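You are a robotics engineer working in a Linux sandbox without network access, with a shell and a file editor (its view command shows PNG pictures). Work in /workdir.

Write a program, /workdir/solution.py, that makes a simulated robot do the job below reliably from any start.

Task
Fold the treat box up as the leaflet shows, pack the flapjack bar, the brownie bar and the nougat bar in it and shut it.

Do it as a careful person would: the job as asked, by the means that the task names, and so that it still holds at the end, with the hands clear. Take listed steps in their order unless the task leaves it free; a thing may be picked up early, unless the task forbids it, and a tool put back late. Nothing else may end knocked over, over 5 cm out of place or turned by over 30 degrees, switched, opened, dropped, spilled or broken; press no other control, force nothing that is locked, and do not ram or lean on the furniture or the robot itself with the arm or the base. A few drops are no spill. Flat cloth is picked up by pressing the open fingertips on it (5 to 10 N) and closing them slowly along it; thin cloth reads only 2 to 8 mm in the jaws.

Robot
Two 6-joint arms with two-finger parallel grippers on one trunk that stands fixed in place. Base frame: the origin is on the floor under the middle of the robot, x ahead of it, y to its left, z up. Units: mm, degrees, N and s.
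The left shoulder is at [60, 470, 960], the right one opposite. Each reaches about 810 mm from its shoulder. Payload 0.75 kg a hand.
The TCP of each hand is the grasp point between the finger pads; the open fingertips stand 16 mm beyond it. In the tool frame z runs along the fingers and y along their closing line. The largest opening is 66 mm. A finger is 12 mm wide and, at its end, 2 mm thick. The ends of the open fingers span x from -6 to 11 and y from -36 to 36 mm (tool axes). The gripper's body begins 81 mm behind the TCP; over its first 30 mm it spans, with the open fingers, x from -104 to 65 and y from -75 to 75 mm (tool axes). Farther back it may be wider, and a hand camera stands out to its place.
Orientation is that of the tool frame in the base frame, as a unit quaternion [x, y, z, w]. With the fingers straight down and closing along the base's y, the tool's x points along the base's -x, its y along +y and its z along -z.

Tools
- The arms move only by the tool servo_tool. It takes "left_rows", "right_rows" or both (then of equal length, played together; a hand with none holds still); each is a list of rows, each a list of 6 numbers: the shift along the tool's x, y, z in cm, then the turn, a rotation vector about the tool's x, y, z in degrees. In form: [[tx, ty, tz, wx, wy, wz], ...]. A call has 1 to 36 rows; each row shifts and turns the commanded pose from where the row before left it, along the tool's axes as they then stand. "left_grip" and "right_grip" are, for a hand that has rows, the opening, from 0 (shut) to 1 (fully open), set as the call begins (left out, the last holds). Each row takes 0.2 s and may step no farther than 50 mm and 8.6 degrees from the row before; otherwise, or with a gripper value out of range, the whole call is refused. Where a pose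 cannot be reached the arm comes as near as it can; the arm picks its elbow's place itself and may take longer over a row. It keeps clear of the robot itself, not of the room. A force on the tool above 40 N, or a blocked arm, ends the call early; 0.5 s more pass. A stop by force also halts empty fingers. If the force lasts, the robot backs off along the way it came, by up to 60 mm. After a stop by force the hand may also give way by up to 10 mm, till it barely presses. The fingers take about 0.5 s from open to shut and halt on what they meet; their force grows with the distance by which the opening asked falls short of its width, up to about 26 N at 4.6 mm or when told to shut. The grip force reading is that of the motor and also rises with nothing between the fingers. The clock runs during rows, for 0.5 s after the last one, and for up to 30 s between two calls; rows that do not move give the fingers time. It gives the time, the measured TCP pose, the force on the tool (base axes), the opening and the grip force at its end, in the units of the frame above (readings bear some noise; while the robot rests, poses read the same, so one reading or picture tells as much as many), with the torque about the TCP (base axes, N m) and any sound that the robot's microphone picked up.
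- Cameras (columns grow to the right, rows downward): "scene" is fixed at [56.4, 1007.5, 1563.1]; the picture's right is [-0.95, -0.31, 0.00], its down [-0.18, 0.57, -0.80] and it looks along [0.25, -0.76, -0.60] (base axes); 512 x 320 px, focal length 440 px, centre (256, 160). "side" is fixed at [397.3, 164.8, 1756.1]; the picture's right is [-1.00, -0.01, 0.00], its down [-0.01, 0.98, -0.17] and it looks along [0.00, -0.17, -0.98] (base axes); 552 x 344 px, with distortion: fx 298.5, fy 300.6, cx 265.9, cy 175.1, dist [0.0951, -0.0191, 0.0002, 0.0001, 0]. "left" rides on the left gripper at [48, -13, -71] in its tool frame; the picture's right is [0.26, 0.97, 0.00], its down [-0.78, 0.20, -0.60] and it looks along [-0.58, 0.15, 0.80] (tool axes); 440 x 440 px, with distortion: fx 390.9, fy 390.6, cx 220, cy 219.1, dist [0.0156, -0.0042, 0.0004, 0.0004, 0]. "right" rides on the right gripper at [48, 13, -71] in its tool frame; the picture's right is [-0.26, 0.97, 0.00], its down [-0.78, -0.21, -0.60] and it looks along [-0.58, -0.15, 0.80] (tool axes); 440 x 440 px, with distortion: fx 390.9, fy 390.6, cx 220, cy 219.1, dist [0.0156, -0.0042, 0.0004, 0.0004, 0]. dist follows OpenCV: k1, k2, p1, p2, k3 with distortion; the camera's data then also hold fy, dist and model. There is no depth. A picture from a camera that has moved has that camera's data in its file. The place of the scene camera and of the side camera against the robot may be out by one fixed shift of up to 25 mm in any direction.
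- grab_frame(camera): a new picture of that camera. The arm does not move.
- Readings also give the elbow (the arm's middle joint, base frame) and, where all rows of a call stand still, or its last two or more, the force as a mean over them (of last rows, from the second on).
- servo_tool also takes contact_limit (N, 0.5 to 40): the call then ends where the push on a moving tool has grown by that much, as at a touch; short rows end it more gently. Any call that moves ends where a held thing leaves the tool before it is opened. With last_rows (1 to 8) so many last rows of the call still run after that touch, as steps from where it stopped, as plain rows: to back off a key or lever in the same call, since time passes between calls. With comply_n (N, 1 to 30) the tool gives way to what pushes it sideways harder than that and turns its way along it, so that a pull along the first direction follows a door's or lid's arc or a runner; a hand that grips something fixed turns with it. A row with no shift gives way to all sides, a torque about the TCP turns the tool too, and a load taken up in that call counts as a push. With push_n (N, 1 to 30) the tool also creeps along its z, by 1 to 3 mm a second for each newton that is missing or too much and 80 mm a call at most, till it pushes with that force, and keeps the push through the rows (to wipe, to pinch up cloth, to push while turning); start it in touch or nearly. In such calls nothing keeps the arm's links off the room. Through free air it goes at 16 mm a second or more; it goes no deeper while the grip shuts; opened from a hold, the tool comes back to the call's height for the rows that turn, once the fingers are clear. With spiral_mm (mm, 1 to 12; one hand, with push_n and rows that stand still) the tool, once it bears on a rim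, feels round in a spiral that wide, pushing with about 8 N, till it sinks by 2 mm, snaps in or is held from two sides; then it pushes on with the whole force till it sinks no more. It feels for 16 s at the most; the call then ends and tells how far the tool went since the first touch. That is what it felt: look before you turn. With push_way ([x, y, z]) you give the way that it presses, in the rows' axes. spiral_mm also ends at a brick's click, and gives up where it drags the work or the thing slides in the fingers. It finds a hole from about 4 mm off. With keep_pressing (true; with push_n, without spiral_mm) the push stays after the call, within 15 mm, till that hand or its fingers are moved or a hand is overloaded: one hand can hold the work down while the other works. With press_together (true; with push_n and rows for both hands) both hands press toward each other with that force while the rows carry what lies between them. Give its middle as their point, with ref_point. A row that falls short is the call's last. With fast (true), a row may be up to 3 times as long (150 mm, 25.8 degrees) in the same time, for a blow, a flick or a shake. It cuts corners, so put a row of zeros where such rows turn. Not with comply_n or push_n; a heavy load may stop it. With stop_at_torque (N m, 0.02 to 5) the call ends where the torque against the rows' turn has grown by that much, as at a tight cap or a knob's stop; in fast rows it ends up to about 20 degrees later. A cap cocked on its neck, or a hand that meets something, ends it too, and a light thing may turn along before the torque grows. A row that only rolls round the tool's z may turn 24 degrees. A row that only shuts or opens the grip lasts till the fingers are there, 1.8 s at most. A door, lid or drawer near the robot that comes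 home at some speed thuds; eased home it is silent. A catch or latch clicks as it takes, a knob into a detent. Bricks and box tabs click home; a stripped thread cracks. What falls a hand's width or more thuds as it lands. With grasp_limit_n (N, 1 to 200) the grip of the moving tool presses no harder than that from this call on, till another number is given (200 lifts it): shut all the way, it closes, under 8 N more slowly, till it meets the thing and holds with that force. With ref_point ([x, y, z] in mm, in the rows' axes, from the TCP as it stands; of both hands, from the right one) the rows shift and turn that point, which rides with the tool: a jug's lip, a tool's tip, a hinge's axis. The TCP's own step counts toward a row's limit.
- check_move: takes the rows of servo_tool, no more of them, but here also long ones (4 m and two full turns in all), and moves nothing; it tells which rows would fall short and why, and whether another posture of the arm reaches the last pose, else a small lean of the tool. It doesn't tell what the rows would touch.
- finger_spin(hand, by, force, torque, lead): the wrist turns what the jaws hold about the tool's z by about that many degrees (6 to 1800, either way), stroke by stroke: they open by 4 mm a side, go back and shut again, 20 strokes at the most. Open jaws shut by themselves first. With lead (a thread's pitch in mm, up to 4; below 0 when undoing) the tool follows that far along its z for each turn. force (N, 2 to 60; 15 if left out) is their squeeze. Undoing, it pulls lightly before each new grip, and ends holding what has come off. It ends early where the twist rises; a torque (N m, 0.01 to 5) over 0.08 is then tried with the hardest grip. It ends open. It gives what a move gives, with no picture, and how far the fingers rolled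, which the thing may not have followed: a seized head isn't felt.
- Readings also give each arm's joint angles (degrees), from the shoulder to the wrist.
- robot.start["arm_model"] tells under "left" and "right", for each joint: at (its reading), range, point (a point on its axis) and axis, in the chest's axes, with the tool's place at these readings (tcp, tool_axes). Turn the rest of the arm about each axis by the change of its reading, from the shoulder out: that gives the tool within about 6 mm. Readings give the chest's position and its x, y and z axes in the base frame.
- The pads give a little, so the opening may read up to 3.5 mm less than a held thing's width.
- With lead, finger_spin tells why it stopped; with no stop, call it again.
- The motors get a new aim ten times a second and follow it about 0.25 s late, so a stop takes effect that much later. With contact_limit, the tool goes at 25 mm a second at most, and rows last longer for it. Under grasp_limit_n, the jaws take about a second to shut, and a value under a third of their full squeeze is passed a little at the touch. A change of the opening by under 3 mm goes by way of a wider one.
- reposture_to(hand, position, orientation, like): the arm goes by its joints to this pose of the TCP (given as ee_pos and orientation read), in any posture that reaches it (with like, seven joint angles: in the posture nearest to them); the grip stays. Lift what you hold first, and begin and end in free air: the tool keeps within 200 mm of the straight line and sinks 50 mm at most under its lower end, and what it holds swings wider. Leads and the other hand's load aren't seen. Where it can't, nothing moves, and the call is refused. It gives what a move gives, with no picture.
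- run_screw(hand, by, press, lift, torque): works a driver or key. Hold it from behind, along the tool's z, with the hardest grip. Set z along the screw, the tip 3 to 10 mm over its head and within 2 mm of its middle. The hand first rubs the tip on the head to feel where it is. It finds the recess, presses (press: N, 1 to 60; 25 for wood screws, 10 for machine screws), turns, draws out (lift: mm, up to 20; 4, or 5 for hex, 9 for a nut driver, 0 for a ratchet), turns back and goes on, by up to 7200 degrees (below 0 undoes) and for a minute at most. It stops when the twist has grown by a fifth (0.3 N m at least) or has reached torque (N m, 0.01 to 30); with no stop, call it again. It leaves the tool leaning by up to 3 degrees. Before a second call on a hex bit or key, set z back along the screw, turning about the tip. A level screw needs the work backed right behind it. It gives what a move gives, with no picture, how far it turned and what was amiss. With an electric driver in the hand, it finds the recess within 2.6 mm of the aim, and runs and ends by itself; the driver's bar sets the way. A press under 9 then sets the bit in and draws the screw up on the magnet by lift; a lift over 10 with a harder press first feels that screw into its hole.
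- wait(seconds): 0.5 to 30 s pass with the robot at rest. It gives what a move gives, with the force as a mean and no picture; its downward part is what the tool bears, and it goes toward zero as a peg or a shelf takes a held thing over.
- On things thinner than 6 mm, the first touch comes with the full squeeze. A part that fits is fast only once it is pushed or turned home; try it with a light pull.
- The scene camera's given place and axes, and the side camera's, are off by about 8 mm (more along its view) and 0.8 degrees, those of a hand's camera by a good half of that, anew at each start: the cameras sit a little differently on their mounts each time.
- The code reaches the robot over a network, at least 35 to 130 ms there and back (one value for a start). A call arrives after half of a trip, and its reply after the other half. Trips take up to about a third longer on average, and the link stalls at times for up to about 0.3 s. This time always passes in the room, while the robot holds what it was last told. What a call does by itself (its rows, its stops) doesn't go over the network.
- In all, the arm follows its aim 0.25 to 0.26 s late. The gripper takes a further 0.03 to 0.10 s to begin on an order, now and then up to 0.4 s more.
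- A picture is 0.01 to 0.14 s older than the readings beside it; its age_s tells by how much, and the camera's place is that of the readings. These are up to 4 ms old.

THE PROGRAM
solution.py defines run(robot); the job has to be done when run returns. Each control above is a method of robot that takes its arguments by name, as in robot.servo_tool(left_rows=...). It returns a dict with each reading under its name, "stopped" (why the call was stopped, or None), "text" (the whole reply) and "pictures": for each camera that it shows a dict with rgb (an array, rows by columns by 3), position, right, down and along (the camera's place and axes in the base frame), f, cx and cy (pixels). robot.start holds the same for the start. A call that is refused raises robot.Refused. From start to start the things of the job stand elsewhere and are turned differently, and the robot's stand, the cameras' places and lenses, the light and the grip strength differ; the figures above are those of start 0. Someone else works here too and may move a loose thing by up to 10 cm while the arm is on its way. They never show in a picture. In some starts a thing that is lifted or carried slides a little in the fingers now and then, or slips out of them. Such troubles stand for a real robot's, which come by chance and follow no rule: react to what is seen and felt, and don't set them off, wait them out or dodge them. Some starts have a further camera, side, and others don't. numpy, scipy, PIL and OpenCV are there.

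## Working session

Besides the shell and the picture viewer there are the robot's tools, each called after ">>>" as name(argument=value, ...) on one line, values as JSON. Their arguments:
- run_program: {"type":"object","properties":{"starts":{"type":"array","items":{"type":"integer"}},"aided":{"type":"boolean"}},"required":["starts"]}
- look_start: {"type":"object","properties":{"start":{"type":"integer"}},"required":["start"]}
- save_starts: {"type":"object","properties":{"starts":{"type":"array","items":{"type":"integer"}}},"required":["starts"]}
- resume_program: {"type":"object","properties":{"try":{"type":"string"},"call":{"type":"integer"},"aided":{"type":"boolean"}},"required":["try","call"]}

Start 0 reads:
clock: 0.0
left_ee_pos: [343.8, 79.5, 968.4]
left_orientation: [0.002, 1.0, 0.009, -0.007]
left_ft_force: [0.2, -0.3, -0.2]
left_wrist_torque: [0.02, 0.01, -0.01]
left_finger_gap: 66.0
left_grip_force: 0.1
left_joint angles: [54.0, 26.9, 0.0, 69.2, 0.0, 85.1, 53.7]
left_elbow: [171.1, 316.9, 1200.1]
right_ee_pos: [463.6, -359.9, 1003.7]
right_orientation: [-0.001, 1.0, -0.004, -0.01]
right_ft_force: [0.5, 0.6, 0.4]
right_wrist_torque: [-0.02, 0.0, -0.02]
right_finger_gap: 66.0
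right_grip_force: 0.1
right_joint angles: [15.3, 12.9, 0.0, 84.0, -0.1, 84.4, 15.2]
right_elbow: [181.0, -437.1, 1238.8]
chest position: [0.0, 0.0, 960.0]
chest axes: [[1.0, 0.0, 0.0], [0.0, 1.0, 0.0], [0.0, 0.0, 1.0]]
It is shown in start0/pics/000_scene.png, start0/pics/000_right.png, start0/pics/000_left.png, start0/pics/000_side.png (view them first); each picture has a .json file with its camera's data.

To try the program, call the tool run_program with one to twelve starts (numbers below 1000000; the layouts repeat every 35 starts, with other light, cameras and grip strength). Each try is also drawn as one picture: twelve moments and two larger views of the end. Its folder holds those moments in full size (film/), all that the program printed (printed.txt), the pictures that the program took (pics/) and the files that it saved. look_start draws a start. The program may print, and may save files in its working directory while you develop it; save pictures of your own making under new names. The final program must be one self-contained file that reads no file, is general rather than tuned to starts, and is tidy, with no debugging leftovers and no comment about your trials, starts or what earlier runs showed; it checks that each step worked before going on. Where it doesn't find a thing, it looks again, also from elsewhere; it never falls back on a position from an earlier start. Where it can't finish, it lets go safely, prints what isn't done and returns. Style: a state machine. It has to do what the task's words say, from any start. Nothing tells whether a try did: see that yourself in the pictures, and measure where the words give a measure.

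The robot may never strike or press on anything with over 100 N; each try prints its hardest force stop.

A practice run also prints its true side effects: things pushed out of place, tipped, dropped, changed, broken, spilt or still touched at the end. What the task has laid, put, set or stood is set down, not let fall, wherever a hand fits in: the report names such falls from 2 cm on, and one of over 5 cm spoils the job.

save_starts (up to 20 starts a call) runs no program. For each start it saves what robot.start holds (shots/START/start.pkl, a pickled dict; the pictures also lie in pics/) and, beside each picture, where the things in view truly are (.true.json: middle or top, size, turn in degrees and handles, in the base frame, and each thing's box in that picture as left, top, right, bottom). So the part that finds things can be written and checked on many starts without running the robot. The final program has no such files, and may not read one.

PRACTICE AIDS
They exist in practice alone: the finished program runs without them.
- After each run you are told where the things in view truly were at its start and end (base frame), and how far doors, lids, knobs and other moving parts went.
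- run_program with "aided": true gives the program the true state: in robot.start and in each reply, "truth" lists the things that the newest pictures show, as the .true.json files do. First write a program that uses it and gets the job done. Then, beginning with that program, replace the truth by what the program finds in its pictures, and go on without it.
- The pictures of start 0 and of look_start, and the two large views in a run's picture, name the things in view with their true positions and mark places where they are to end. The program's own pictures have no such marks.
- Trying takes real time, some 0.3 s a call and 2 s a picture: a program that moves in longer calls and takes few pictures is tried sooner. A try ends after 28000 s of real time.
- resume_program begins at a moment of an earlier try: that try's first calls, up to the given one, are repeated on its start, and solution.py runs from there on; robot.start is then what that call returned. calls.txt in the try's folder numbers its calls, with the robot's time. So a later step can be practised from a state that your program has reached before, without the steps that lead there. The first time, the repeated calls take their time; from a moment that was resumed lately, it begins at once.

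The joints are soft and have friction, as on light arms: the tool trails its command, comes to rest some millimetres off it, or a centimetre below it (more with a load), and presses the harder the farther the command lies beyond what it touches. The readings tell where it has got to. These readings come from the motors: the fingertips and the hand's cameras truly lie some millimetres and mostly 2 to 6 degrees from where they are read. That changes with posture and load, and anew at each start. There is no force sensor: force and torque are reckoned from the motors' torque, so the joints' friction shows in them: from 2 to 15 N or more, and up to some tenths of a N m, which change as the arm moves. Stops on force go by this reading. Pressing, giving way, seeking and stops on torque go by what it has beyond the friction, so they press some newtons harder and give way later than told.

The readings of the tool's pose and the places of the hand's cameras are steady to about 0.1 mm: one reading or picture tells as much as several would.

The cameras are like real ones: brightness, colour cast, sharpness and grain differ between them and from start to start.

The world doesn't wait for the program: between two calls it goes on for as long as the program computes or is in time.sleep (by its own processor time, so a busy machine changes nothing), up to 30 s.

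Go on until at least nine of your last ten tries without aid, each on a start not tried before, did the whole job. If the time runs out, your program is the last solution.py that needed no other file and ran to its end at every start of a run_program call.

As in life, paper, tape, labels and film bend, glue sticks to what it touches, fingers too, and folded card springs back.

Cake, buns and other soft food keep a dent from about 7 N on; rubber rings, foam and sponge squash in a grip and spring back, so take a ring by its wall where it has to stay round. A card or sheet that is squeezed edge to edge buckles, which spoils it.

```bash
cd /workdir && ls -laR . | head -50 && cat start0/pics/*.json
```

```text
.:
total 16
drwxr-xr-x  4 agent agent 4096 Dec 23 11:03 .
drwxr-xr-x 22 root  root  4096 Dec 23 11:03 ..
drwxr-xr-x  2 agent agent 4096 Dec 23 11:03 pics
drwxr-xr-x  3 agent agent 4096 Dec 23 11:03 start0

./pics:
total 8
drwxr-xr-x 2 agent agent 4096 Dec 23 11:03 .
drwxr-xr-x 4 agent agent 4096 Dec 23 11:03 ..

./start0:
total 12
drwxr-xr-x 3 agent agent 4096 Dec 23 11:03 .
drwxr-xr-x 4 agent agent 4096 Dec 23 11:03 ..
drwxr-xr-x 2 agent agent 4096 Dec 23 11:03 pics

./start0/pics:
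total 1056
drwxr-xr-x 2 agent agent   4096 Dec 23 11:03 .
drwxr-xr-x 3 agent agent   4096 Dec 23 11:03 ..
-rw-r--r-- 1 agent agent    273 Jan  1  1970 000_left.json
-rw-r--r-- 1 agent agent 303706 Jan  1  1970 000_left.png
-rw-r--r-- 1 agent agent    275 Jan  1  1970 000_right.json
-rw-r--r-- 1 agent agent 220630 Jan  1  1970 000_right.png
-rw-r--r-- 1 agent agent    197 Jan  1  1970 000_scene.json
-rw-r--r-- 1 agent agent 239141 Jan  1  1970 000_scene.png
-rw-r--r-- 1 agent agent    274 Jan  1  1970 000_side.json
-rw-r--r-- 1 agent agent 285270 Jan  1  1970 000_side.png
{"position": [295.8, 65.8, 1040.0], "right": [-0.2515, 0.9677, 0.0204], "down": [0.7847, 0.1915, 0.5896], "along": [0.5667, 0.1643, -0.8074], "f": 390.9, "cx": 220.0, "cy": 219.1, "fy": 390.6, "dist": [0.0156, -0.0042, 0.0004, 0.0004, 0], "model": "radial", "age_s": 0.046}{"position": [416.5, -347.5, 1075.8], "right": [0.2546, 0.9669, -0.013], "down": [0.788, -0.1996, 0.5824], "along": [0.5606, -0.1585, -0.8128], "f": 390.9, "cx": 220.0, "cy": 219.1, "fy": 390.6, "dist": [0.0156, -0.0042, 0.0004, 0.0004, 0], "model": "radial", "age_s": 0.027}{"position": [56.4, 1007.5, 1563.1], "right": [-0.9513, -0.3081, 0.0], "down": [-0.1837, 0.5671, -0.8029], "along": [0.2474, -0.7639, -0.5961], "f": 439.6, "cx": 256.0, "cy": 160.0, "age_s": 0.036}{"position": [397.3, 164.8, 1756.1], "right": [-0.9999, -0.012, 0.0], "down": [-0.0118, 0.9847, -0.1738], "along": [0.0021, -0.1738, -0.9848], "f": 298.5, "cx": 265.9, "cy": 175.1, "fy": 300.6, "dist": [0.0951, -0.0191, 0.0002, 0.0001, 0], "model": "radial", "age_s": 0.027}
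```

View /workdir/start0/pics/000_scene.png

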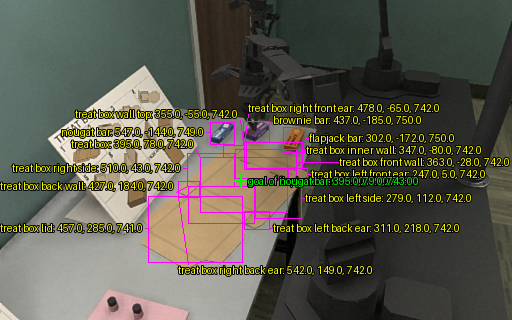

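View /workdir/start0/pics/000_right.png

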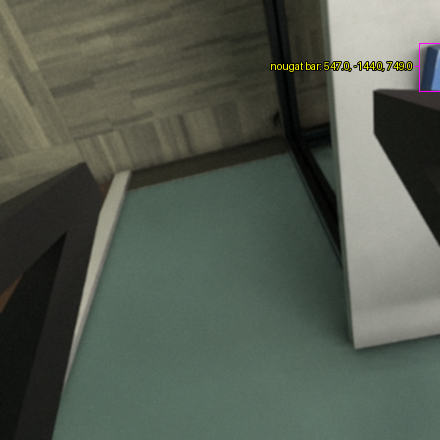

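View /workdir/start0/pics/000_left.png

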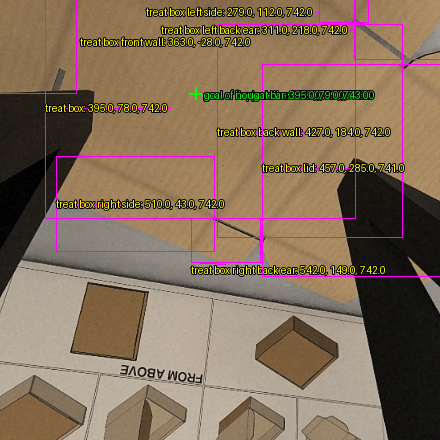

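View /workdir/start0/pics/000_side.png

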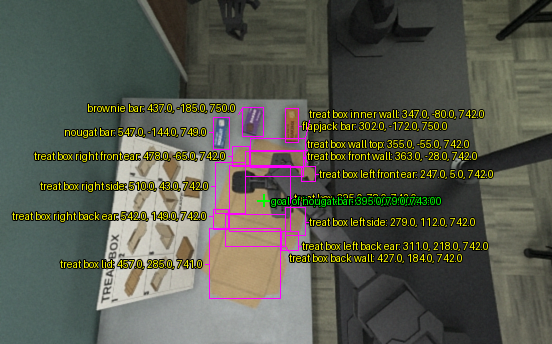

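>>> save_starts(starts=[0,1,2,3,4,5,6,7,8,9,10,11,12,13,14,15,16,17,18,19])

```text
shots/0: start.pkl, pics/000_scene.true.json, pics/000_right.true.json, pics/000_left.true.json, pics/000_side.true.json
shots/1: start.pkl, pics/000_scene.true.json, pics/000_right.true.json, pics/000_left.true.json, pics/000_side.true.json
shots/2: start.pkl, pics/000_scene.true.json, pics/000_right.true.json, pics/000_left.true.json, pics/000_side.true.json
shots/3: start.pkl, pics/000_scene.true.json, pics/000_right.true.json, pics/000_left.true.json, pics/000_side.true.json
shots/4: start.pkl, pics/000_scene.true.json, pics/000_right.true.json, pics/000_left.true.json, pics/000_side.true.json
shots/5: start.pkl, pics/000_scene.true.json, pics/000_right.true.json, pics/000_left.true.json, pics/000_side.true.json
shots/6: start.pkl, pics/000_scene.true.json, pics/000_right.true.json, pics/000_left.true.json, pics/000_side.true.json
shots/7: start.pkl, pics/000_scene.true.json, pics/000_right.true.json, pics/000_left.true.json, pics/000_side.true.json
shots/8: start.pkl, pics/000_scene.true.json, pics/000_right.true.json, pics/000_left.true.json, pics/000_side.true.json
shots/9: start.pkl, pics/000_scene.true.json, pics/000_right.true.json, pics/000_left.true.json, pics/000_side.true.json
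shots/10: start.pkl, pics/000_scene.true.json, pics/000_right.true.json, pics/000_left.true.json, pics/000_side.true.json
shots/11: start.pkl, pics/000_scene.true.json, pics/000_right.true.json, pics/000_left.true.json, pics/000_side.true.json
shots/12: start.pkl, pics/000_scene.true.json, pics/000_right.true.json, pics/000_left.true.json, pics/000_side.true.json
shots/13: start.pkl, pics/000_scene.true.json, pics/000_right.true.json, pics/000_left.true.json, pics/000_side.true.json
shots/14: start.pkl, pics/000_scene.true.json, pics/000_right.true.json, pics/000_left.true.json, pics/000_side.true.json
shots/15: start.pkl, pics/000_scene.true.json, pics/000_right.true.json, pics/000_left.true.json, pics/000_side.true.json
shots/16: start.pkl, pics/000_scene.true.json, pics/000_right.true.json, pics/000_left.true.json, pics/000_side.true.json
shots/17: start.pkl, pics/000_scene.true.json, pics/000_right.true.json, pics/000_left.true.json, pics/000_side.true.json
shots/18: start.pkl, pics/000_scene.true.json, pics/000_right.true.json, pics/000_left.true.json, pics/000_side.true.json
shots/19: start.pkl, pics/000_scene.true.json, pics/000_right.true.json, pics/000_left.true.json, pics/000_side.true.json
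```

>>> save_starts(starts=[20,21,22,23,24,25,26,27,28,29,30,31,32,33,34,35,36,37,38,39])

```text
shots/20: start.pkl, pics/000_scene.true.json, pics/000_right.true.json, pics/000_left.true.json, pics/000_side.true.json
shots/21: start.pkl, pics/000_scene.true.json, pics/000_right.true.json, pics/000_left.true.json, pics/000_side.true.json
shots/22: start.pkl, pics/000_scene.true.json, pics/000_right.true.json, pics/000_left.true.json, pics/000_side.true.json
shots/23: start.pkl, pics/000_scene.true.json, pics/000_right.true.json, pics/000_left.true.json, pics/000_side.true.json
shots/24: start.pkl, pics/000_scene.true.json, pics/000_right.true.json, pics/000_left.true.json, pics/000_side.true.json
shots/25: start.pkl, pics/000_scene.true.json, pics/000_right.true.json, pics/000_left.true.json, pics/000_side.true.json
shots/26: start.pkl, pics/000_scene.true.json, pics/000_right.true.json, pics/000_left.true.json, pics/000_side.true.json
shots/27: start.pkl, pics/000_scene.true.json, pics/000_right.true.json, pics/000_left.true.json, pics/000_side.true.json
shots/28: start.pkl, pics/000_scene.true.json, pics/000_right.true.json, pics/000_left.true.json, pics/000_side.true.json
shots/29: start.pkl, pics/000_scene.true.json, pics/000_right.true.json, pics/000_left.true.json, pics/000_side.true.json
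shots/30: start.pkl, pics/000_scene.true.json, pics/000_right.true.json, pics/000_left.true.json, pics/000_side.true.json
shots/31: start.pkl, pics/000_scene.true.json, pics/000_right.true.json, pics/000_left.true.json, pics/000_side.true.json
shots/32: start.pkl, pics/000_scene.true.json, pics/000_right.true.json, pics/000_left.true.json, pics/000_side.true.json
shots/33: start.pkl, pics/000_scene.true.json, pics/000_right.true.json, pics/000_left.true.json, pics/000_side.true.json
shots/34: start.pkl, pics/000_scene.true.json, pics/000_right.true.json, pics/000_left.true.json, pics/000_side.true.json
shots/35: start.pkl, pics/000_scene.true.json, pics/000_right.true.json, pics/000_left.true.json, pics/000_side.true.json
shots/36: start.pkl, pics/000_scene.true.json, pics/000_right.true.json, pics/000_left.true.json, pics/000_side.true.json
shots/37: start.pkl, pics/000_scene.true.json, pics/000_right.true.json, pics/000_left.true.json, pics/000_side.true.json
shots/38: start.pkl, pics/000_scene.true.json, pics/000_right.true.json, pics/000_left.true.json, pics/000_side.true.json
shots/39: start.pkl, pics/000_scene.true.json, pics/000_right.true.json, pics/000_left.true.json, pics/000_side.true.json
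```

```bash
cd /workdir && ls shots/0 shots/0/pics && cat shots/0/pics/000_scene.true.json && python3 -c "
import pickle
d=pickle.load(open('shots/0/start.pkl','rb'))
for k,v in d.items():
    if k=='pictures':
        for c,p in v.items(): print(c,{a:(b if a!='rgb' else b.shape) for a,b in p.items()})
    else: print(k,repr(v))
"; nproc; free -g; python3 -V; pip list 2>/dev/null
```

```text
shots/0:
pics
start.pkl

shots/0/pics:
000_left.json
000_left.png
000_left.true.json
000_right.json
000_right.png
000_right.true.json
000_scene.json
000_scene.png
000_scene.true.json
000_side.json
000_side.png
000_side.true.json
{"time_s": 0.0, "things": [{"name": "treat box", "centre": [395.0, 78.0, 742.0], "size": [193.0, 173.0, 3.0], "yaw": -17.0, "tilt": 0, "foot_top_z": [740.0, 743.0], "box": [200, 157, 287, 212]}, {"name": "flapjack bar", "centre": [302.0, -172.0, 750.0], "size": [115.0, 42.0, 20.0], "yaw": -92.0, "tilt": 0, "foot_top_z": [740.0, 760.0], "box": [283, 127, 305, 152]}, {"name": "treat box inside", "top": [395.0, 79.0, 743.0], "size": [166.0, 136.0], "yaw": -17.0}, {"name": "brownie bar", "centre": [437.0, -185.0, 750.0], "size": [90.0, 48.0, 21.0], "yaw": 74.0, "tilt": 0, "foot_top_z": [740.0, 761.0], "box": [243, 121, 269, 142]}, {"name": "nougat bar", "centre": [547.0, -144.0, 749.0], "size": [105.0, 36.0, 19.0], "yaw": -97.0, "tilt": 0, "foot_top_z": [740.0, 759.0], "box": [210, 122, 234, 144]}, {"name": "treat box left side", "centre": [279.0, 112.0, 742.0], "moves": "turns", "axis": [0.29, 0.96, 0.0], "pivot": [302.0, 105.0, 742.0], "now": -0.0, "shut_open": [90.0, 0.0], "box": [255, 178, 301, 218]}, {"name": "treat box front wall", "centre": [363.0, -28.0, 742.0], "moves": "turns", "axis": [-0.96, 0.29, 0.0], "pivot": [370.0, -5.0, 742.0], "now": 0.0, "shut_open":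 [90.0, 0.0], "box": [235, 149, 296, 178]}, {"name": "treat box back wall", "centre": [427.0, 184.0, 742.0], "moves": "turns", "axis": [0.96, -0.29, 0.0], "pivot": [420.0, 161.0, 742.0], "now": -0.1, "shut_open": [90.0, 0.0], "box": [188, 186, 254, 223]}, {"name": "treat box left front ear", "centre": [247.0, 5.0, 742.0], "handles": [[250.0, -20.0, 742.0]], "moves": "turns", "axis": [-0.96, 0.29, 0.0], "pivot": [255.0, 33.0, 742.0], "now": 0.0, "shut_open": [90.0, 0.0], "box": [288, 168, 307, 184]}, {"name": "treat box left back ear", "centre": [311.0, 218.0, 742.0], "handles": [[326.0, 235.0, 742.0]], "moves": "turns", "axis": [0.96, -0.29, 0.0], "pivot": [303.0, 192.0, 742.0], "now": -0.0, "shut_open": [90.0, 0.0], "box": [244, 211, 269, 229]}, {"name": "treat box wall top", "centre": [355.0, -55.0, 742.0], "moves": "turns", "axis": [-0.96, 0.29, 0.0], "pivot": [356.0, -51.0, 742.0], "now": 0.0, "shut_open": [90.0, 0.0], "box": [244, 149, 296, 169]}, {"name": "treat box inner wall", "centre": [347.0, -80.0, 742.0], "handles": [[343.0, -95.0, 741.0]], "moves": "turns", "axis": [-0.96, 0.29, 0.0], "pivot": [354.0, -58.0, 742.0], "now": 0.0, "shut_open": [90.0, 0.0], "box": [246, 142, 302, 168]}, {"name": "treat box right side", "centre": [510.0, 43.0, 742.0], "moves": "turns", "axis": [-0.29, -0.96, 0.0], "pivot": [487.0, 50.0, 742.0], "now": -0.0, "shut_open": [90.0, 0.0], "box": [187, 153, 234, 186]}, {"name": "treat box right front ear", "centre": [478.0, -65.0, 742.0], "handles": [[467.0, -85.0, 742.0]], "moves": "turns", "axis": [-0.96, 0.29, 0.0], "pivot": [487.0, -37.0, 742.0], "now": 0.0, "shut_open": [90.0, 0.0], "box": [223, 145, 244, 157]}, {"name": "treat box right back ear", "centre": [542.0, 149.0, 742.0], "handles": [[544.0, 169.0, 742.0]], "moves": "turns",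 "axis": [0.96, -0.29, 0.0], "pivot": [535.0, 122.0, 742.0], "now": -0.0, "shut_open": [90.0, 0.0], "box": [178, 181, 199, 197]}, {"name": "treat box lid", "centre": [457.0, 285.0, 741.0], "moves": "turns", "axis": [0.96, -0.29, 0.0], "pivot": [434.0, 207.0, 741.0], "now": 0.1, "shut_open": [90.0, 0.0], "box": [148, 196, 242, 262]}]}stopped None
text 'clock: 0.0\nleft_ee_pos: [343.8, 79.5, 968.4]\nleft_orientation: [0.002, 1.0, 0.009, -0.007]\nleft_ft_force: [0.2, -0.3, -0.2]\nleft_wrist_torque: [0.02, 0.01, -0.01]\nleft_finger_gap: 66.0\nleft_grip_force: 0.1\nleft_joint angles: [54.0, 26.9, 0.0, 69.2, 0.0, 85.1, 53.7]\nleft_elbow: [171.1, 316.9, 1200.1]\nright_ee_pos: [463.6, -359.9, 1003.7]\nright_orientation: [-0.001, 1.0, -0.004, -0.01]\nright_ft_force: [0.5, 0.6, 0.4]\nright_wrist_torque: [-0.02, 0.0, -0.02]\nright_finger_gap: 66.0\nright_grip_force: 0.1\nright_joint angles: [15.3, 12.9, 0.0, 84.0, -0.1, 84.4, 15.2]\nright_elbow: [181.0, -437.1, 1238.8]\nchest position: [0.0, 0.0, 960.0]\nchest axes: [[1.0, 0.0, 0.0], [0.0, 1.0, 0.0], [0.0, 0.0, 1.0]]'
clock 0.0
left_ee_pos [343.8, 79.5, 968.4]
left_orientation [0.002, 1.0, 0.009, -0.007]
left_ft_force [0.2, -0.3, -0.2]
left_wrist_torque [0.02, 0.01, -0.01]
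left_finger_gap 66.0
left_grip_force 0.1
left_joint angles [54.0, 26.9, 0.0, 69.2, 0.0, 85.1, 53.7]
left_elbow [171.1, 316.9, 1200.1]
right_ee_pos [463.6, -359.9, 1003.7]
right_orientation [-0.001, 1.0, -0.004, -0.01]
right_ft_force [0.5, 0.6, 0.4]
right_wrist_torque [-0.02, 0.0, -0.02]
right_finger_gap 66.0
right_grip_force 0.1
right_joint angles [15.3, 12.9, 0.0, 84.0, -0.1, 84.4, 15.2]
right_elbow [181.0, -437.1, 1238.8]
chest position [0.0, 0.0, 960.0]
chest axes [[1.0, 0.0, 0.0], [0.0, 1.0, 0.0], [0.0, 0.0, 1.0]]
scene {'position': array([  56.4, 1007.5, 1563.1]), 'right': array([-0.9513, -0.3081,  0.    ]), 'down': array([-0.1837,  0.5671, -0.8029]), 'along': array([ 0.2474, -0.7639, -0.5961]), 'f': 439.6, 'cx': 256.0, 'cy': 160.0, 'age_s': 0.036, 'rgb': (320, 512, 3)}
right {'position': array([ 416.5, -347.5, 1075.8]), 'right': array([ 0.2546,  0.9669, -0.013 ]), 'down': array([ 0.788 , -0.1996,  0.5824]), 'along': array([ 0.5606, -0.1585, -0.8128]), 'f': 390.9, 'cx': 220.0, 'cy': 219.1, 'fy': 390.6, 'dist': array([ 0.0156, -0.0042,  0.0004,  0.0004,  0.    ]), 'model': 'radial', 'age_s': 0.027, 'rgb': (440, 440, 3)}
left {'position': array([ 295.8,   65.8, 1040. ]), 'right': array([-0.2515,  0.9677,  0.0204]), 'down': array([0.7847, 0.1915, 0.5896]), 'along': array([ 0.5667,  0.1643, -0.8074]), 'f': 390.9, 'cx': 220.0, 'cy': 219.1, 'fy': 390.6, 'dist': array([ 0.0156, -0.0042,  0.0004,  0.0004,  0.    ]), 'model': 'radial', 'age_s': 0.046, 'rgb': (440, 440, 3)}
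side {'position': array([ 397.3,  164.8, 1756.1]), 'right': array([-0.9999, -0.012 ,  0.    ]), 'down': array([-0.0118,  0.9847, -0.1738]), 'along': array([ 0.0021, -0.1738, -0.9848]), 'f': 298.5, 'cx': 265.9, 'cy': 175.1, 'fy': 300.6, 'dist': array([ 0.0951, -0.0191,  0.0002,  0.0001,  0.    ]), 'model': 'radial', 'age_s': 0.027, 'rgb': (344, 552, 3)}
arm_model {'left': {'at': [53.97, 26.94, 0.0, 69.25, 0.04, 85.14, 53.68], 'range': [[-175.0, 175.0], [-104.0, 70.0], [0.0, 0.0], [2.0, 178.0], [-175.0, 175.0], [-105.0, 126.0], [-175.0, 175.0]], 'point': [[60.0, 470.0, -48.0], [60.0, 470.0, 0.0], [60.0, 470.0, 0.0], [171.2, 317.1, 240.5], [288.1, 156.3, 218.9], [346.6, 75.9, 208.1], [345.1, 77.8, 103.4]], 'axis': [[0.0, 0.0, -1.0], [0.8087, 0.5882, 0.0], [0.0, 0.0, 0.0], [0.8087, 0.5882, 0.0], [-0.5847, 0.804, 0.1078], [0.8087, 0.5882, -0.0008], [0.0143, -0.0184, 0.9997]], 'slides': [False, False, False, False, False, False, False], 'tcp': [343.8, 79.6, 8.4], 'tool_axes': [[-0.9999, 0.0041, 0.0136], [0.0043, 0.9998, 0.0183], [-0.0135, 0.0184, -0.9997]]}, 'right': {'at': [15.31, 12.89, 0.0, 83.97, -0.1, 84.43, 15.19], 'range': [[-175.0, 175.0], [-104.0, 70.0], [0.0, 0.0], [2.0, 178.0], [-175.0, 175.0], [-105.0, 126.0], [-175.0, 175.0]], 'point': [[60.0, -470.0, -48.1], [60.0, -470.0, 0.0], [60.0, -470.0, 0.0], [180.5, -437.0, 279.2], [372.0, -384.6, 255.3], [467.8, -358.4, 243.3], [465.6, -359.2, 138.6]], 'axis': [[0.0, 0.0, 1.0], [-0.264, 0.9645, 0.0], [0.0, 0.0, 0.0], [-0.264, 0.9645, 0.0], [0.9576, 0.2622, -0.1194], [-0.2642, 0.9645, -0.0017], [-0.0212, -0.0076, -0.9997]], 'slides': [False, False, False, False, False, False, False], 'tcp': [463.7, -359.9, 43.6], 'tool_axes': [[-0.9998, -0.0015, 0.0204], [-0.0016, 1.0, -0.0075], [-0.0204, -0.0076, -0.9998]]}}
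2
               total        used        free      shared  buff/cache   available
Mem:               3           0           3           0           0           3
Swap:              0           0           0
Python 3.13.15
```

```bash
cd /workdir && mkdir -p tmp && cat > mont.py <<'E'
import sys,cv2,numpy as np
def mont(files,out,cols=3,w=512,h=320,labels=None):
    ims=[]
    for i,f in enumerate(files):
        im=cv2.imread(f) if isinstance(f,str) else f
        if im is None: im=np.zeros((h,w,3),np.uint8)
        s=min(w/im.shape[1],h/im.shape[0])
        im=cv2.resize(im,None,fx=s,fy=s,interpolation=cv2.INTER_AREA if s<1 else cv2.INTER_CUBIC)
        c=np.zeros((h,w,3),np.uint8); c[:min(h,im.shape[0]),:min(w,im.shape[1])]=im[:h,:w]
        lab=labels[i] if labels else (f[-30:] if isinstance(f,str) else '')
        cv2.putText(c,lab,(3,14),0,0.45,(0,255,255),1)
        ims.append(c)
    while len(ims)%cols: ims.append(np.zeros((h,w,3),np.uint8))
    cv2.imwrite(out,np.vstack([np.hstack(ims[i:i+cols]) for i in range(0,len(ims),cols)]))
if __name__=='__main__':
    mont(sys.argv[5:],sys.argv[1],int(sys.argv[2]),int(sys.argv[3]),int(sys.argv[4]))
E
python3 mont.py tmp/a.png 3 512 320 shots/{0..11}/pics/000_scene.png
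python3 mont.py tmp/b.png 3 512 320 shots/{0..11}/pics/000_side.png
python3 -c "
import json,pickle,numpy as np
for s in range(40):
    d=pickle.load(open(f'shots/{s}/start.pkl','rb'))
    T={}
    for c in d['pictures']:
        for t in json.load(open(f'shots/{s}/pics/000_{c}.true.json'))['things']: T[t['name']]=t
    b=T['treat box']
    print(s,list(d['pictures']),b['centre'],b['size'],b['yaw'],'lid',T['treat box lid']['centre'],[ (n[:2],T[n]['centre'],T[n]['size'],T[n]['yaw']) for n in T if 'bar' in n],[n for n in T if 'bar' not in n and 'box' not in n])
"
```

```text
0 ['scene', 'right', 'left', 'side'] [395.0, 78.0, 742.0] [193.0, 173.0, 3.0] -17.0 lid [457.0, 285.0, 741.0] [('fl', [302.0, -172.0, 750.0], [115.0, 42.0, 20.0], -92.0), ('br', [437.0, -185.0, 750.0], [90.0, 48.0, 21.0], 74.0), ('no', [547.0, -144.0, 749.0], [105.0, 36.0, 19.0], -97.0)] []Traceback (most recent call last):
  File "<string>", line 9, in <module>
    print(s,list(d['pictures']),b['centre'],b['size'],b['yaw'],'lid',T['treat box lid']['centre'],[ (n[:2],T[n]['centre'],T[n]['size'],T[n]['yaw']) for n in T if 'bar' in n],[n for n in T if 'bar' not in n and 'box' not in n])
                                                                     ~^^^^^^^^^^^^^^^^^
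KeyError: 'treat box lid'
```

View /workdir/tmp/a.png

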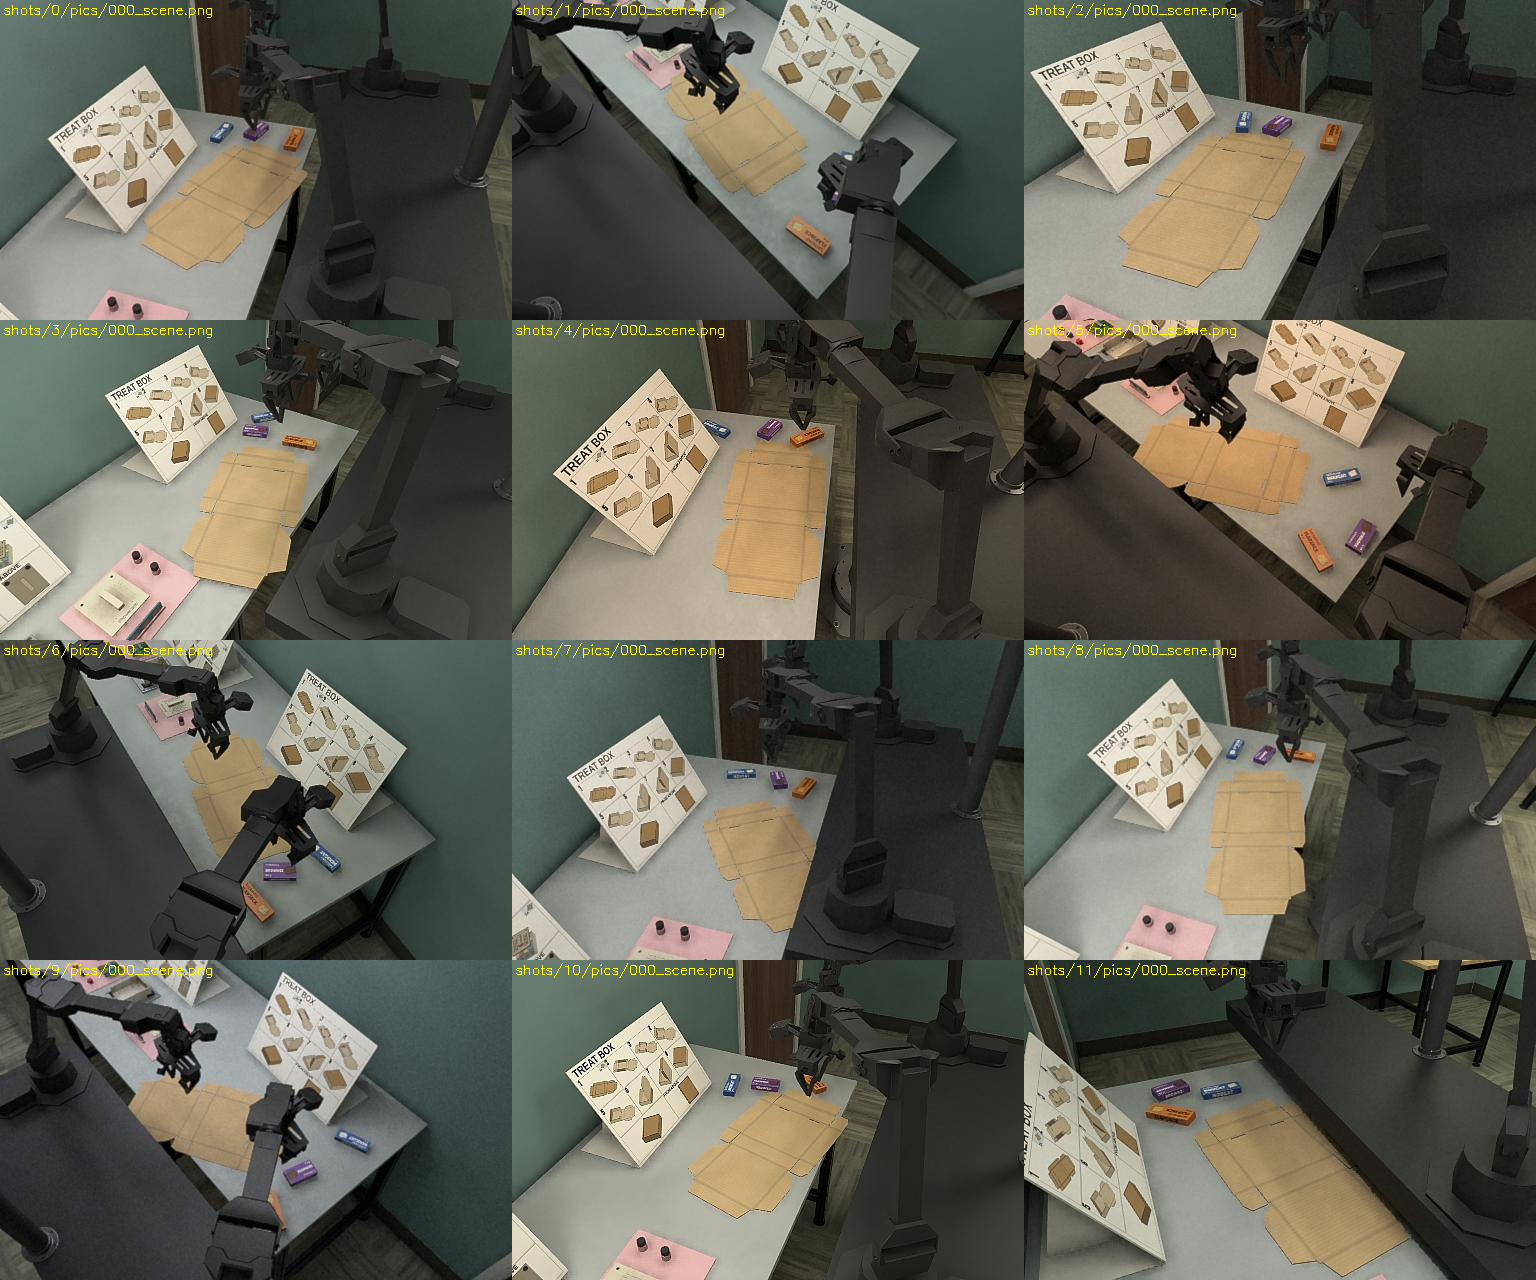

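View /workdir/tmp/b.png

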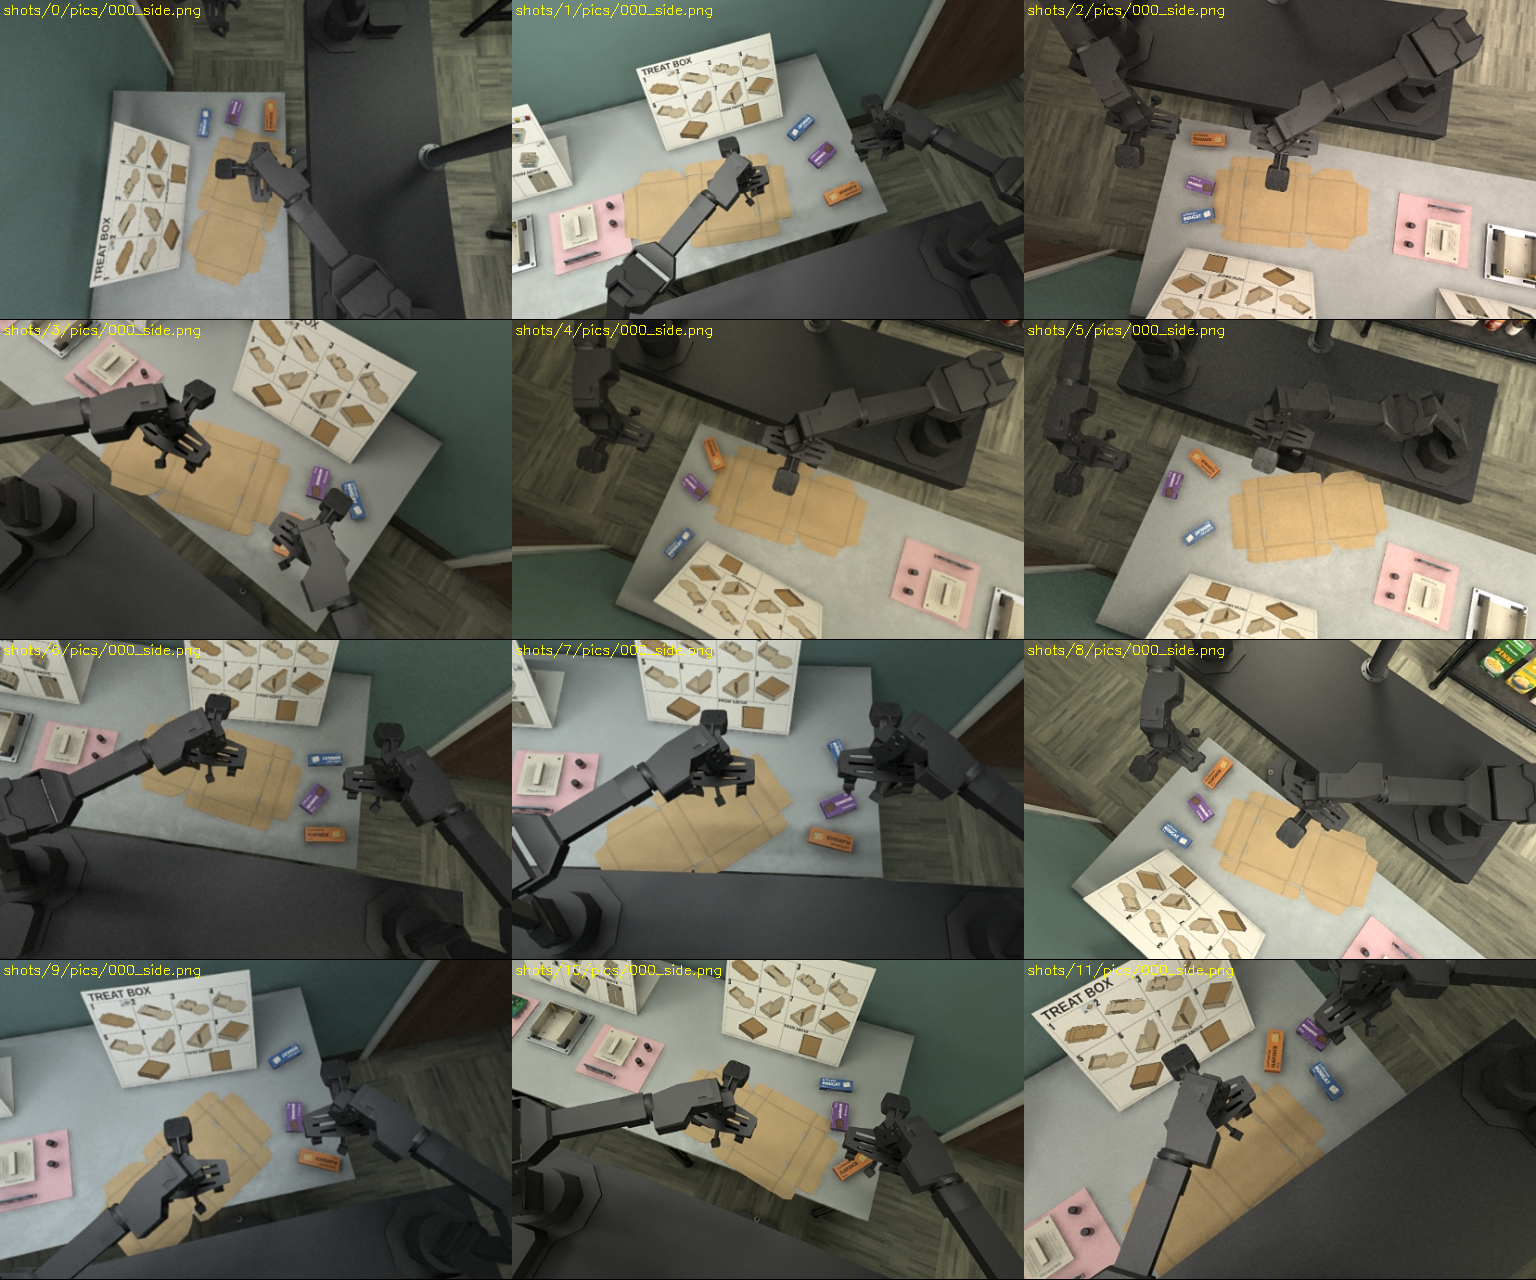

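```bash
cd /workdir && python3 -c "
import json,pickle,numpy as np
names=set()
for s in range(40):
    d=pickle.load(open(f'shots/{s}/start.pkl','rb'))
    T={}
    for c in d['pictures']:
        for t in json.load(open(f'shots/{s}/pics/000_{c}.true.json'))['things']: T[t['name']]=t
    b=T['treat box']
    names|=set(T)
    I=lambda v:[int(x) for x in v]
    print(s,len(d['pictures']),I(b['centre']),I(b['size']),b['yaw'],[ (n[:2],I(T[n]['centre'][:2]),int(T[n]['yaw'])) for n in sorted(T) if 'bar' in n], d['arm_model']['left']['point'][1], I(d['chest position']))
print(names)
"
```

```text
0 4 [395, 78, 742] [193, 173, 3] -17.0 [('br', [437, -185], 74), ('fl', [302, -172], -92), ('no', [547, -144], -97)] [60.0, 470.0, 0.0] [0, 0, 960]
1 4 [438, 97, 742] [193, 173, 3] -9.0 [('br', [490, -240], -64), ('fl', [343, -253], 97), ('no', [610, -207], 119)] [60.0, 470.0, 0.0] [0, 0, 960]
2 4 [476, 96, 741] [193, 173, 3] 5.0 [('br', [466, -139], 83), ('fl', [307, -146], 97), ('no', [565, -124], 110)] [60.0, 470.0, 0.0] [0, 0, 959]
3 4 [417, 235, 742] [193, 173, 3] 18.0 [('br', [568, -5], -160), ('fl', [399, -23], -167), ('no', [588, -110], -131)] [60.0, 470.0, 0.0] [0, 0, 960]
4 4 [401, 48, 741] [193, 173, 3] 4.0 [('br', [468, -188], 67), ('fl', [337, -173], 42), ('no', [657, -158], 159)] [60.0, 470.0, 0.0] [0, 0, 959]
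5 4 [397, 81, 741] [193, 173, 3] 25.0 [('br', [427, -321], 6), ('fl', [319, -250], -113), ('no', [548, -175], -38)] [60.0, 470.0, 0.0] [0, 0, 959]
6 4 [427, 19, 742] [193, 173, 3] -9.0 [('br', [388, -225], -32), ('fl', [281, -266], -82), ('no', [520, -246], 100)] [60.0, 470.0, 0.0] [0, 0, 960]
7 4 [359, 174, 741] [193, 173, 3] 35.0 [('br', [386, -157], 115), ('fl', [288, -132], 78), ('no', [529, -166], -159)] [60.0, 470.0, 0.0] [0, 0, 959]
8 4 [439, 98, 741] [193, 173, 3] 17.0 [('br', [504, -168], -103), ('fl', [375, -203], -179), ('no', [622, -170], 91)] [60.0, 470.0, 0.0] [0, 0, 959]
9 4 [406, 39, 741] [193, 173, 3] 31.0 [('br', [458, -238], 166), ('fl', [317, -278], 64), ('no', [658, -259], 110)] [60.0, 470.0, 0.0] [0, 0, 959]
10 4 [430, 15, 741] [193, 173, 3] -11.0 [('br', [566, -161], -169), ('fl', [433, -239], -38), ('no', [668, -121], -77)] [60.0, 470.0, 0.0] [0, 0, 960]
11 4 [295, 109, 742] [193, 173, 3] 7.0 [('br', [459, -222], -167), ('fl', [484, -106], -42), ('no', [335, -168], 178)] [60.0, 470.0, 0.0] [0, 0, 960]
12 4 [475, 252, 742] [193, 173, 3] -14.0 [('br', [563, 14], 25), ('fl', [356, -125], 160), ('no', [498, -97], 27)] [60.0, 470.0, 0.0] [0, 0, 960]
13 4 [409, 116, 741] [193, 173, 3] 11.0 [('br', [605, -205], -111), ('fl', [328, -247], -174), ('no', [360, -160], 146)] [60.0, 470.0, 0.0] [0, 0, 960]
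14 4 [433, 75, 741] [193, 173, 3] 14.0 [('br', [421, -257], 89), ('fl', [312, -231], -88), ('no', [629, -224], -50)] [60.0, 470.0, 0.0] [0, 0, 959]
15 4 [357, 87, 741] [193, 173, 3] 21.0 [('br', [300, -151], 106), ('fl', [355, -266], -157), ('no', [497, -240], -110)] [60.0, 470.0, 0.0] [0, 0, 960]
16 4 [397, 82, 741] [193, 173, 3] 1.0 [('br', [475, -217], 81), ('fl', [308, -290], -77), ('no', [589, -154], -155)] [60.0, 470.0, 0.0] [0, 0, 959]
17 4 [335, 99, 742] [193, 173, 3] 5.0 [('br', [639, -293], 86), ('fl', [346, -196], -80), ('no', [434, -169], 77)] [60.0, 470.0, 0.0] [0, 0, 959]
18 4 [386, 141, 741] [193, 173, 3] 7.0 [('br', [421, -136], 88), ('fl', [341, -172], -80), ('no', [553, -154], -87)] [60.0, 470.0, 0.0] [0, 0, 960]
19 4 [400, 18, 741] [193, 173, 3] -18.0 [('br', [451, -283], 150), ('fl', [327, -229], -131), ('no', [644, -171], -62)] [60.0, 470.0, 0.0] [0, 0, 960]
20 4 [371, 105, 741] [193, 173, 3] -5.0 [('br', [642, -222], 79), ('fl', [471, -169], -19), ('no', [538, -255], -1)] [60.0, 470.0, 0.0] [0, 0, 960]
21 4 [473, 37, 741] [193, 173, 3] 6.0 [('br', [476, -128], 135), ('fl', [315, -100], -79), ('no', [611, -134], -144)] [60.0, 470.0, 0.0] [0, 0, 960]
22 4 [399, 7, 741] [193, 173, 3] 28.0 [('br', [425, -260], 133), ('fl', [331, -263], -86), ('no', [626, -301], -122)] [60.0, 470.0, 0.0] [0, 0, 960]
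23 4 [376, -62, 742] [193, 173, 3] 12.0 [('br', [461, -236], 105), ('fl', [305, -243], 55), ('no', [628, -263], -112)] [60.0, 470.0, 0.0] [0, 0, 959]
24 4 [486, 163, 742] [193, 173, 3] 19.0 [('br', [474, -156], 86), ('fl', [314, -106], -75), ('no', [606, -185], 175)] [60.0, 470.0, 0.0] [0, 0, 959]
25 4 [484, 155, 741] [193, 173, 3] 11.0 [('br', [467, -119], -66), ('fl', [347, -150], 48), ('no', [607, -158], 53)] [60.0, 470.0, 0.0] [0, 0, 960]
26 4 [389, 29, 741] [193, 173, 3] 23.0 [('br', [655, -262], -20), ('fl', [499, -266], 180), ('no', [520, -172], -168)] [60.0, 470.0, 0.0] [0, 0, 959]
27 4 [447, 51, 741] [193, 173, 3] 0.0 [('br', [450, -221], -124), ('fl', [320, -190], -71), ('no', [565, -273], -108)] [60.0, 470.0, 0.0] [0, 0, 959]
28 4 [354, 94, 742] [193, 173, 3] 33.0 [('br', [644, -185], -34), ('fl', [312, -193], -26), ('no', [444, -188], 180)] [60.0, 470.0, 0.0] [0, 0, 959]
29 4 [368, 110, 741] [193, 173, 3] -3.0 [('br', [591, -126], -79), ('fl', [310, -96], 1), ('no', [463, -149], 54)] [60.0, 470.0, 0.0] [0, 0, 960]
30 4 [437, 109, 742] [193, 173, 3] 8.0 [('br', [512, -116], 4), ('fl', [383, -61], -8), ('no', [642, -153], 18)] [60.0, 470.0, 0.0] [0, 0, 960]
31 4 [400, 112, 741] [193, 173, 3] -12.0 [('br', [417, -170], -114), ('fl', [290, -172], -91), ('no', [546, -222], 148)] [60.0, 470.0, 0.0] [0, 0, 960]
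32 4 [386, 169, 741] [193, 173, 3] 3.0 [('br', [534, -185], 59), ('fl', [358, -123], 159), ('no', [524, -75], -160)] [60.0, 470.0, 0.0] [0, 0, 960]
33 4 [399, 50, 741] [193, 173, 3] 8.0 [('br', [428, -182], 100), ('fl', [302, -222], -78), ('no', [510, -220], 74)] [60.0, 470.0, 0.0] [0, 0, 960]
34 4 [375, 82, 742] [193, 173, 3] -22.0 [('br', [635, -184], 121), ('fl', [319, -158], 19), ('no', [489, -184], 20)] [60.0, 470.0, 0.0] [0, 0, 960]
35 4 [395, 78, 742] [193, 173, 3] -17.0 [('br', [437, -185], 74), ('fl', [302, -172], -92), ('no', [547, -144], -97)] [60.0, 470.0, 0.0] [0, 0, 960]
36 4 [438, 97, 742] [193, 173, 3] -9.0 [('br', [490, -240], -64), ('fl', [343, -253], 97), ('no', [610, -207], 119)] [60.0, 470.0, 0.0] [0, 0, 959]
37 4 [476, 96, 741] [193, 173, 3] 5.0 [('br', [466, -139], 83), ('fl', [307, -146], 97), ('no', [565, -124], 110)] [60.0, 470.0, 0.0] [0, 0, 960]
38 4 [417, 235, 742] [193, 173, 3] 18.0 [('br', [568, -5], -160), ('fl', [399, -23], -167), ('no', [588, -110], -131)] [60.0, 470.0, 0.0] [0, 0, 960]
39 4 [401, 48, 741] [193, 173, 3] 4.0 [('br', [468, -188], 67), ('fl', [337, -173], 42), ('no', [657, -158], 159)] [60.0, 470.0, 0.0] [0, 0, 960]
{'treat box right side', 'treat box left side', 'treat box lid', 'box leaflet', 'treat box right back ear', 'treat box left lid wing', 'treat box left front ear', 'treat box right front ear', 'flapjack bar', 'nougat bar', 'treat box', 'treat box front wall', 'treat box inner wall', 'treat box wall top', 'treat box left back ear', 'treat box back wall', 'brownie bar', 'treat box inside'}
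```

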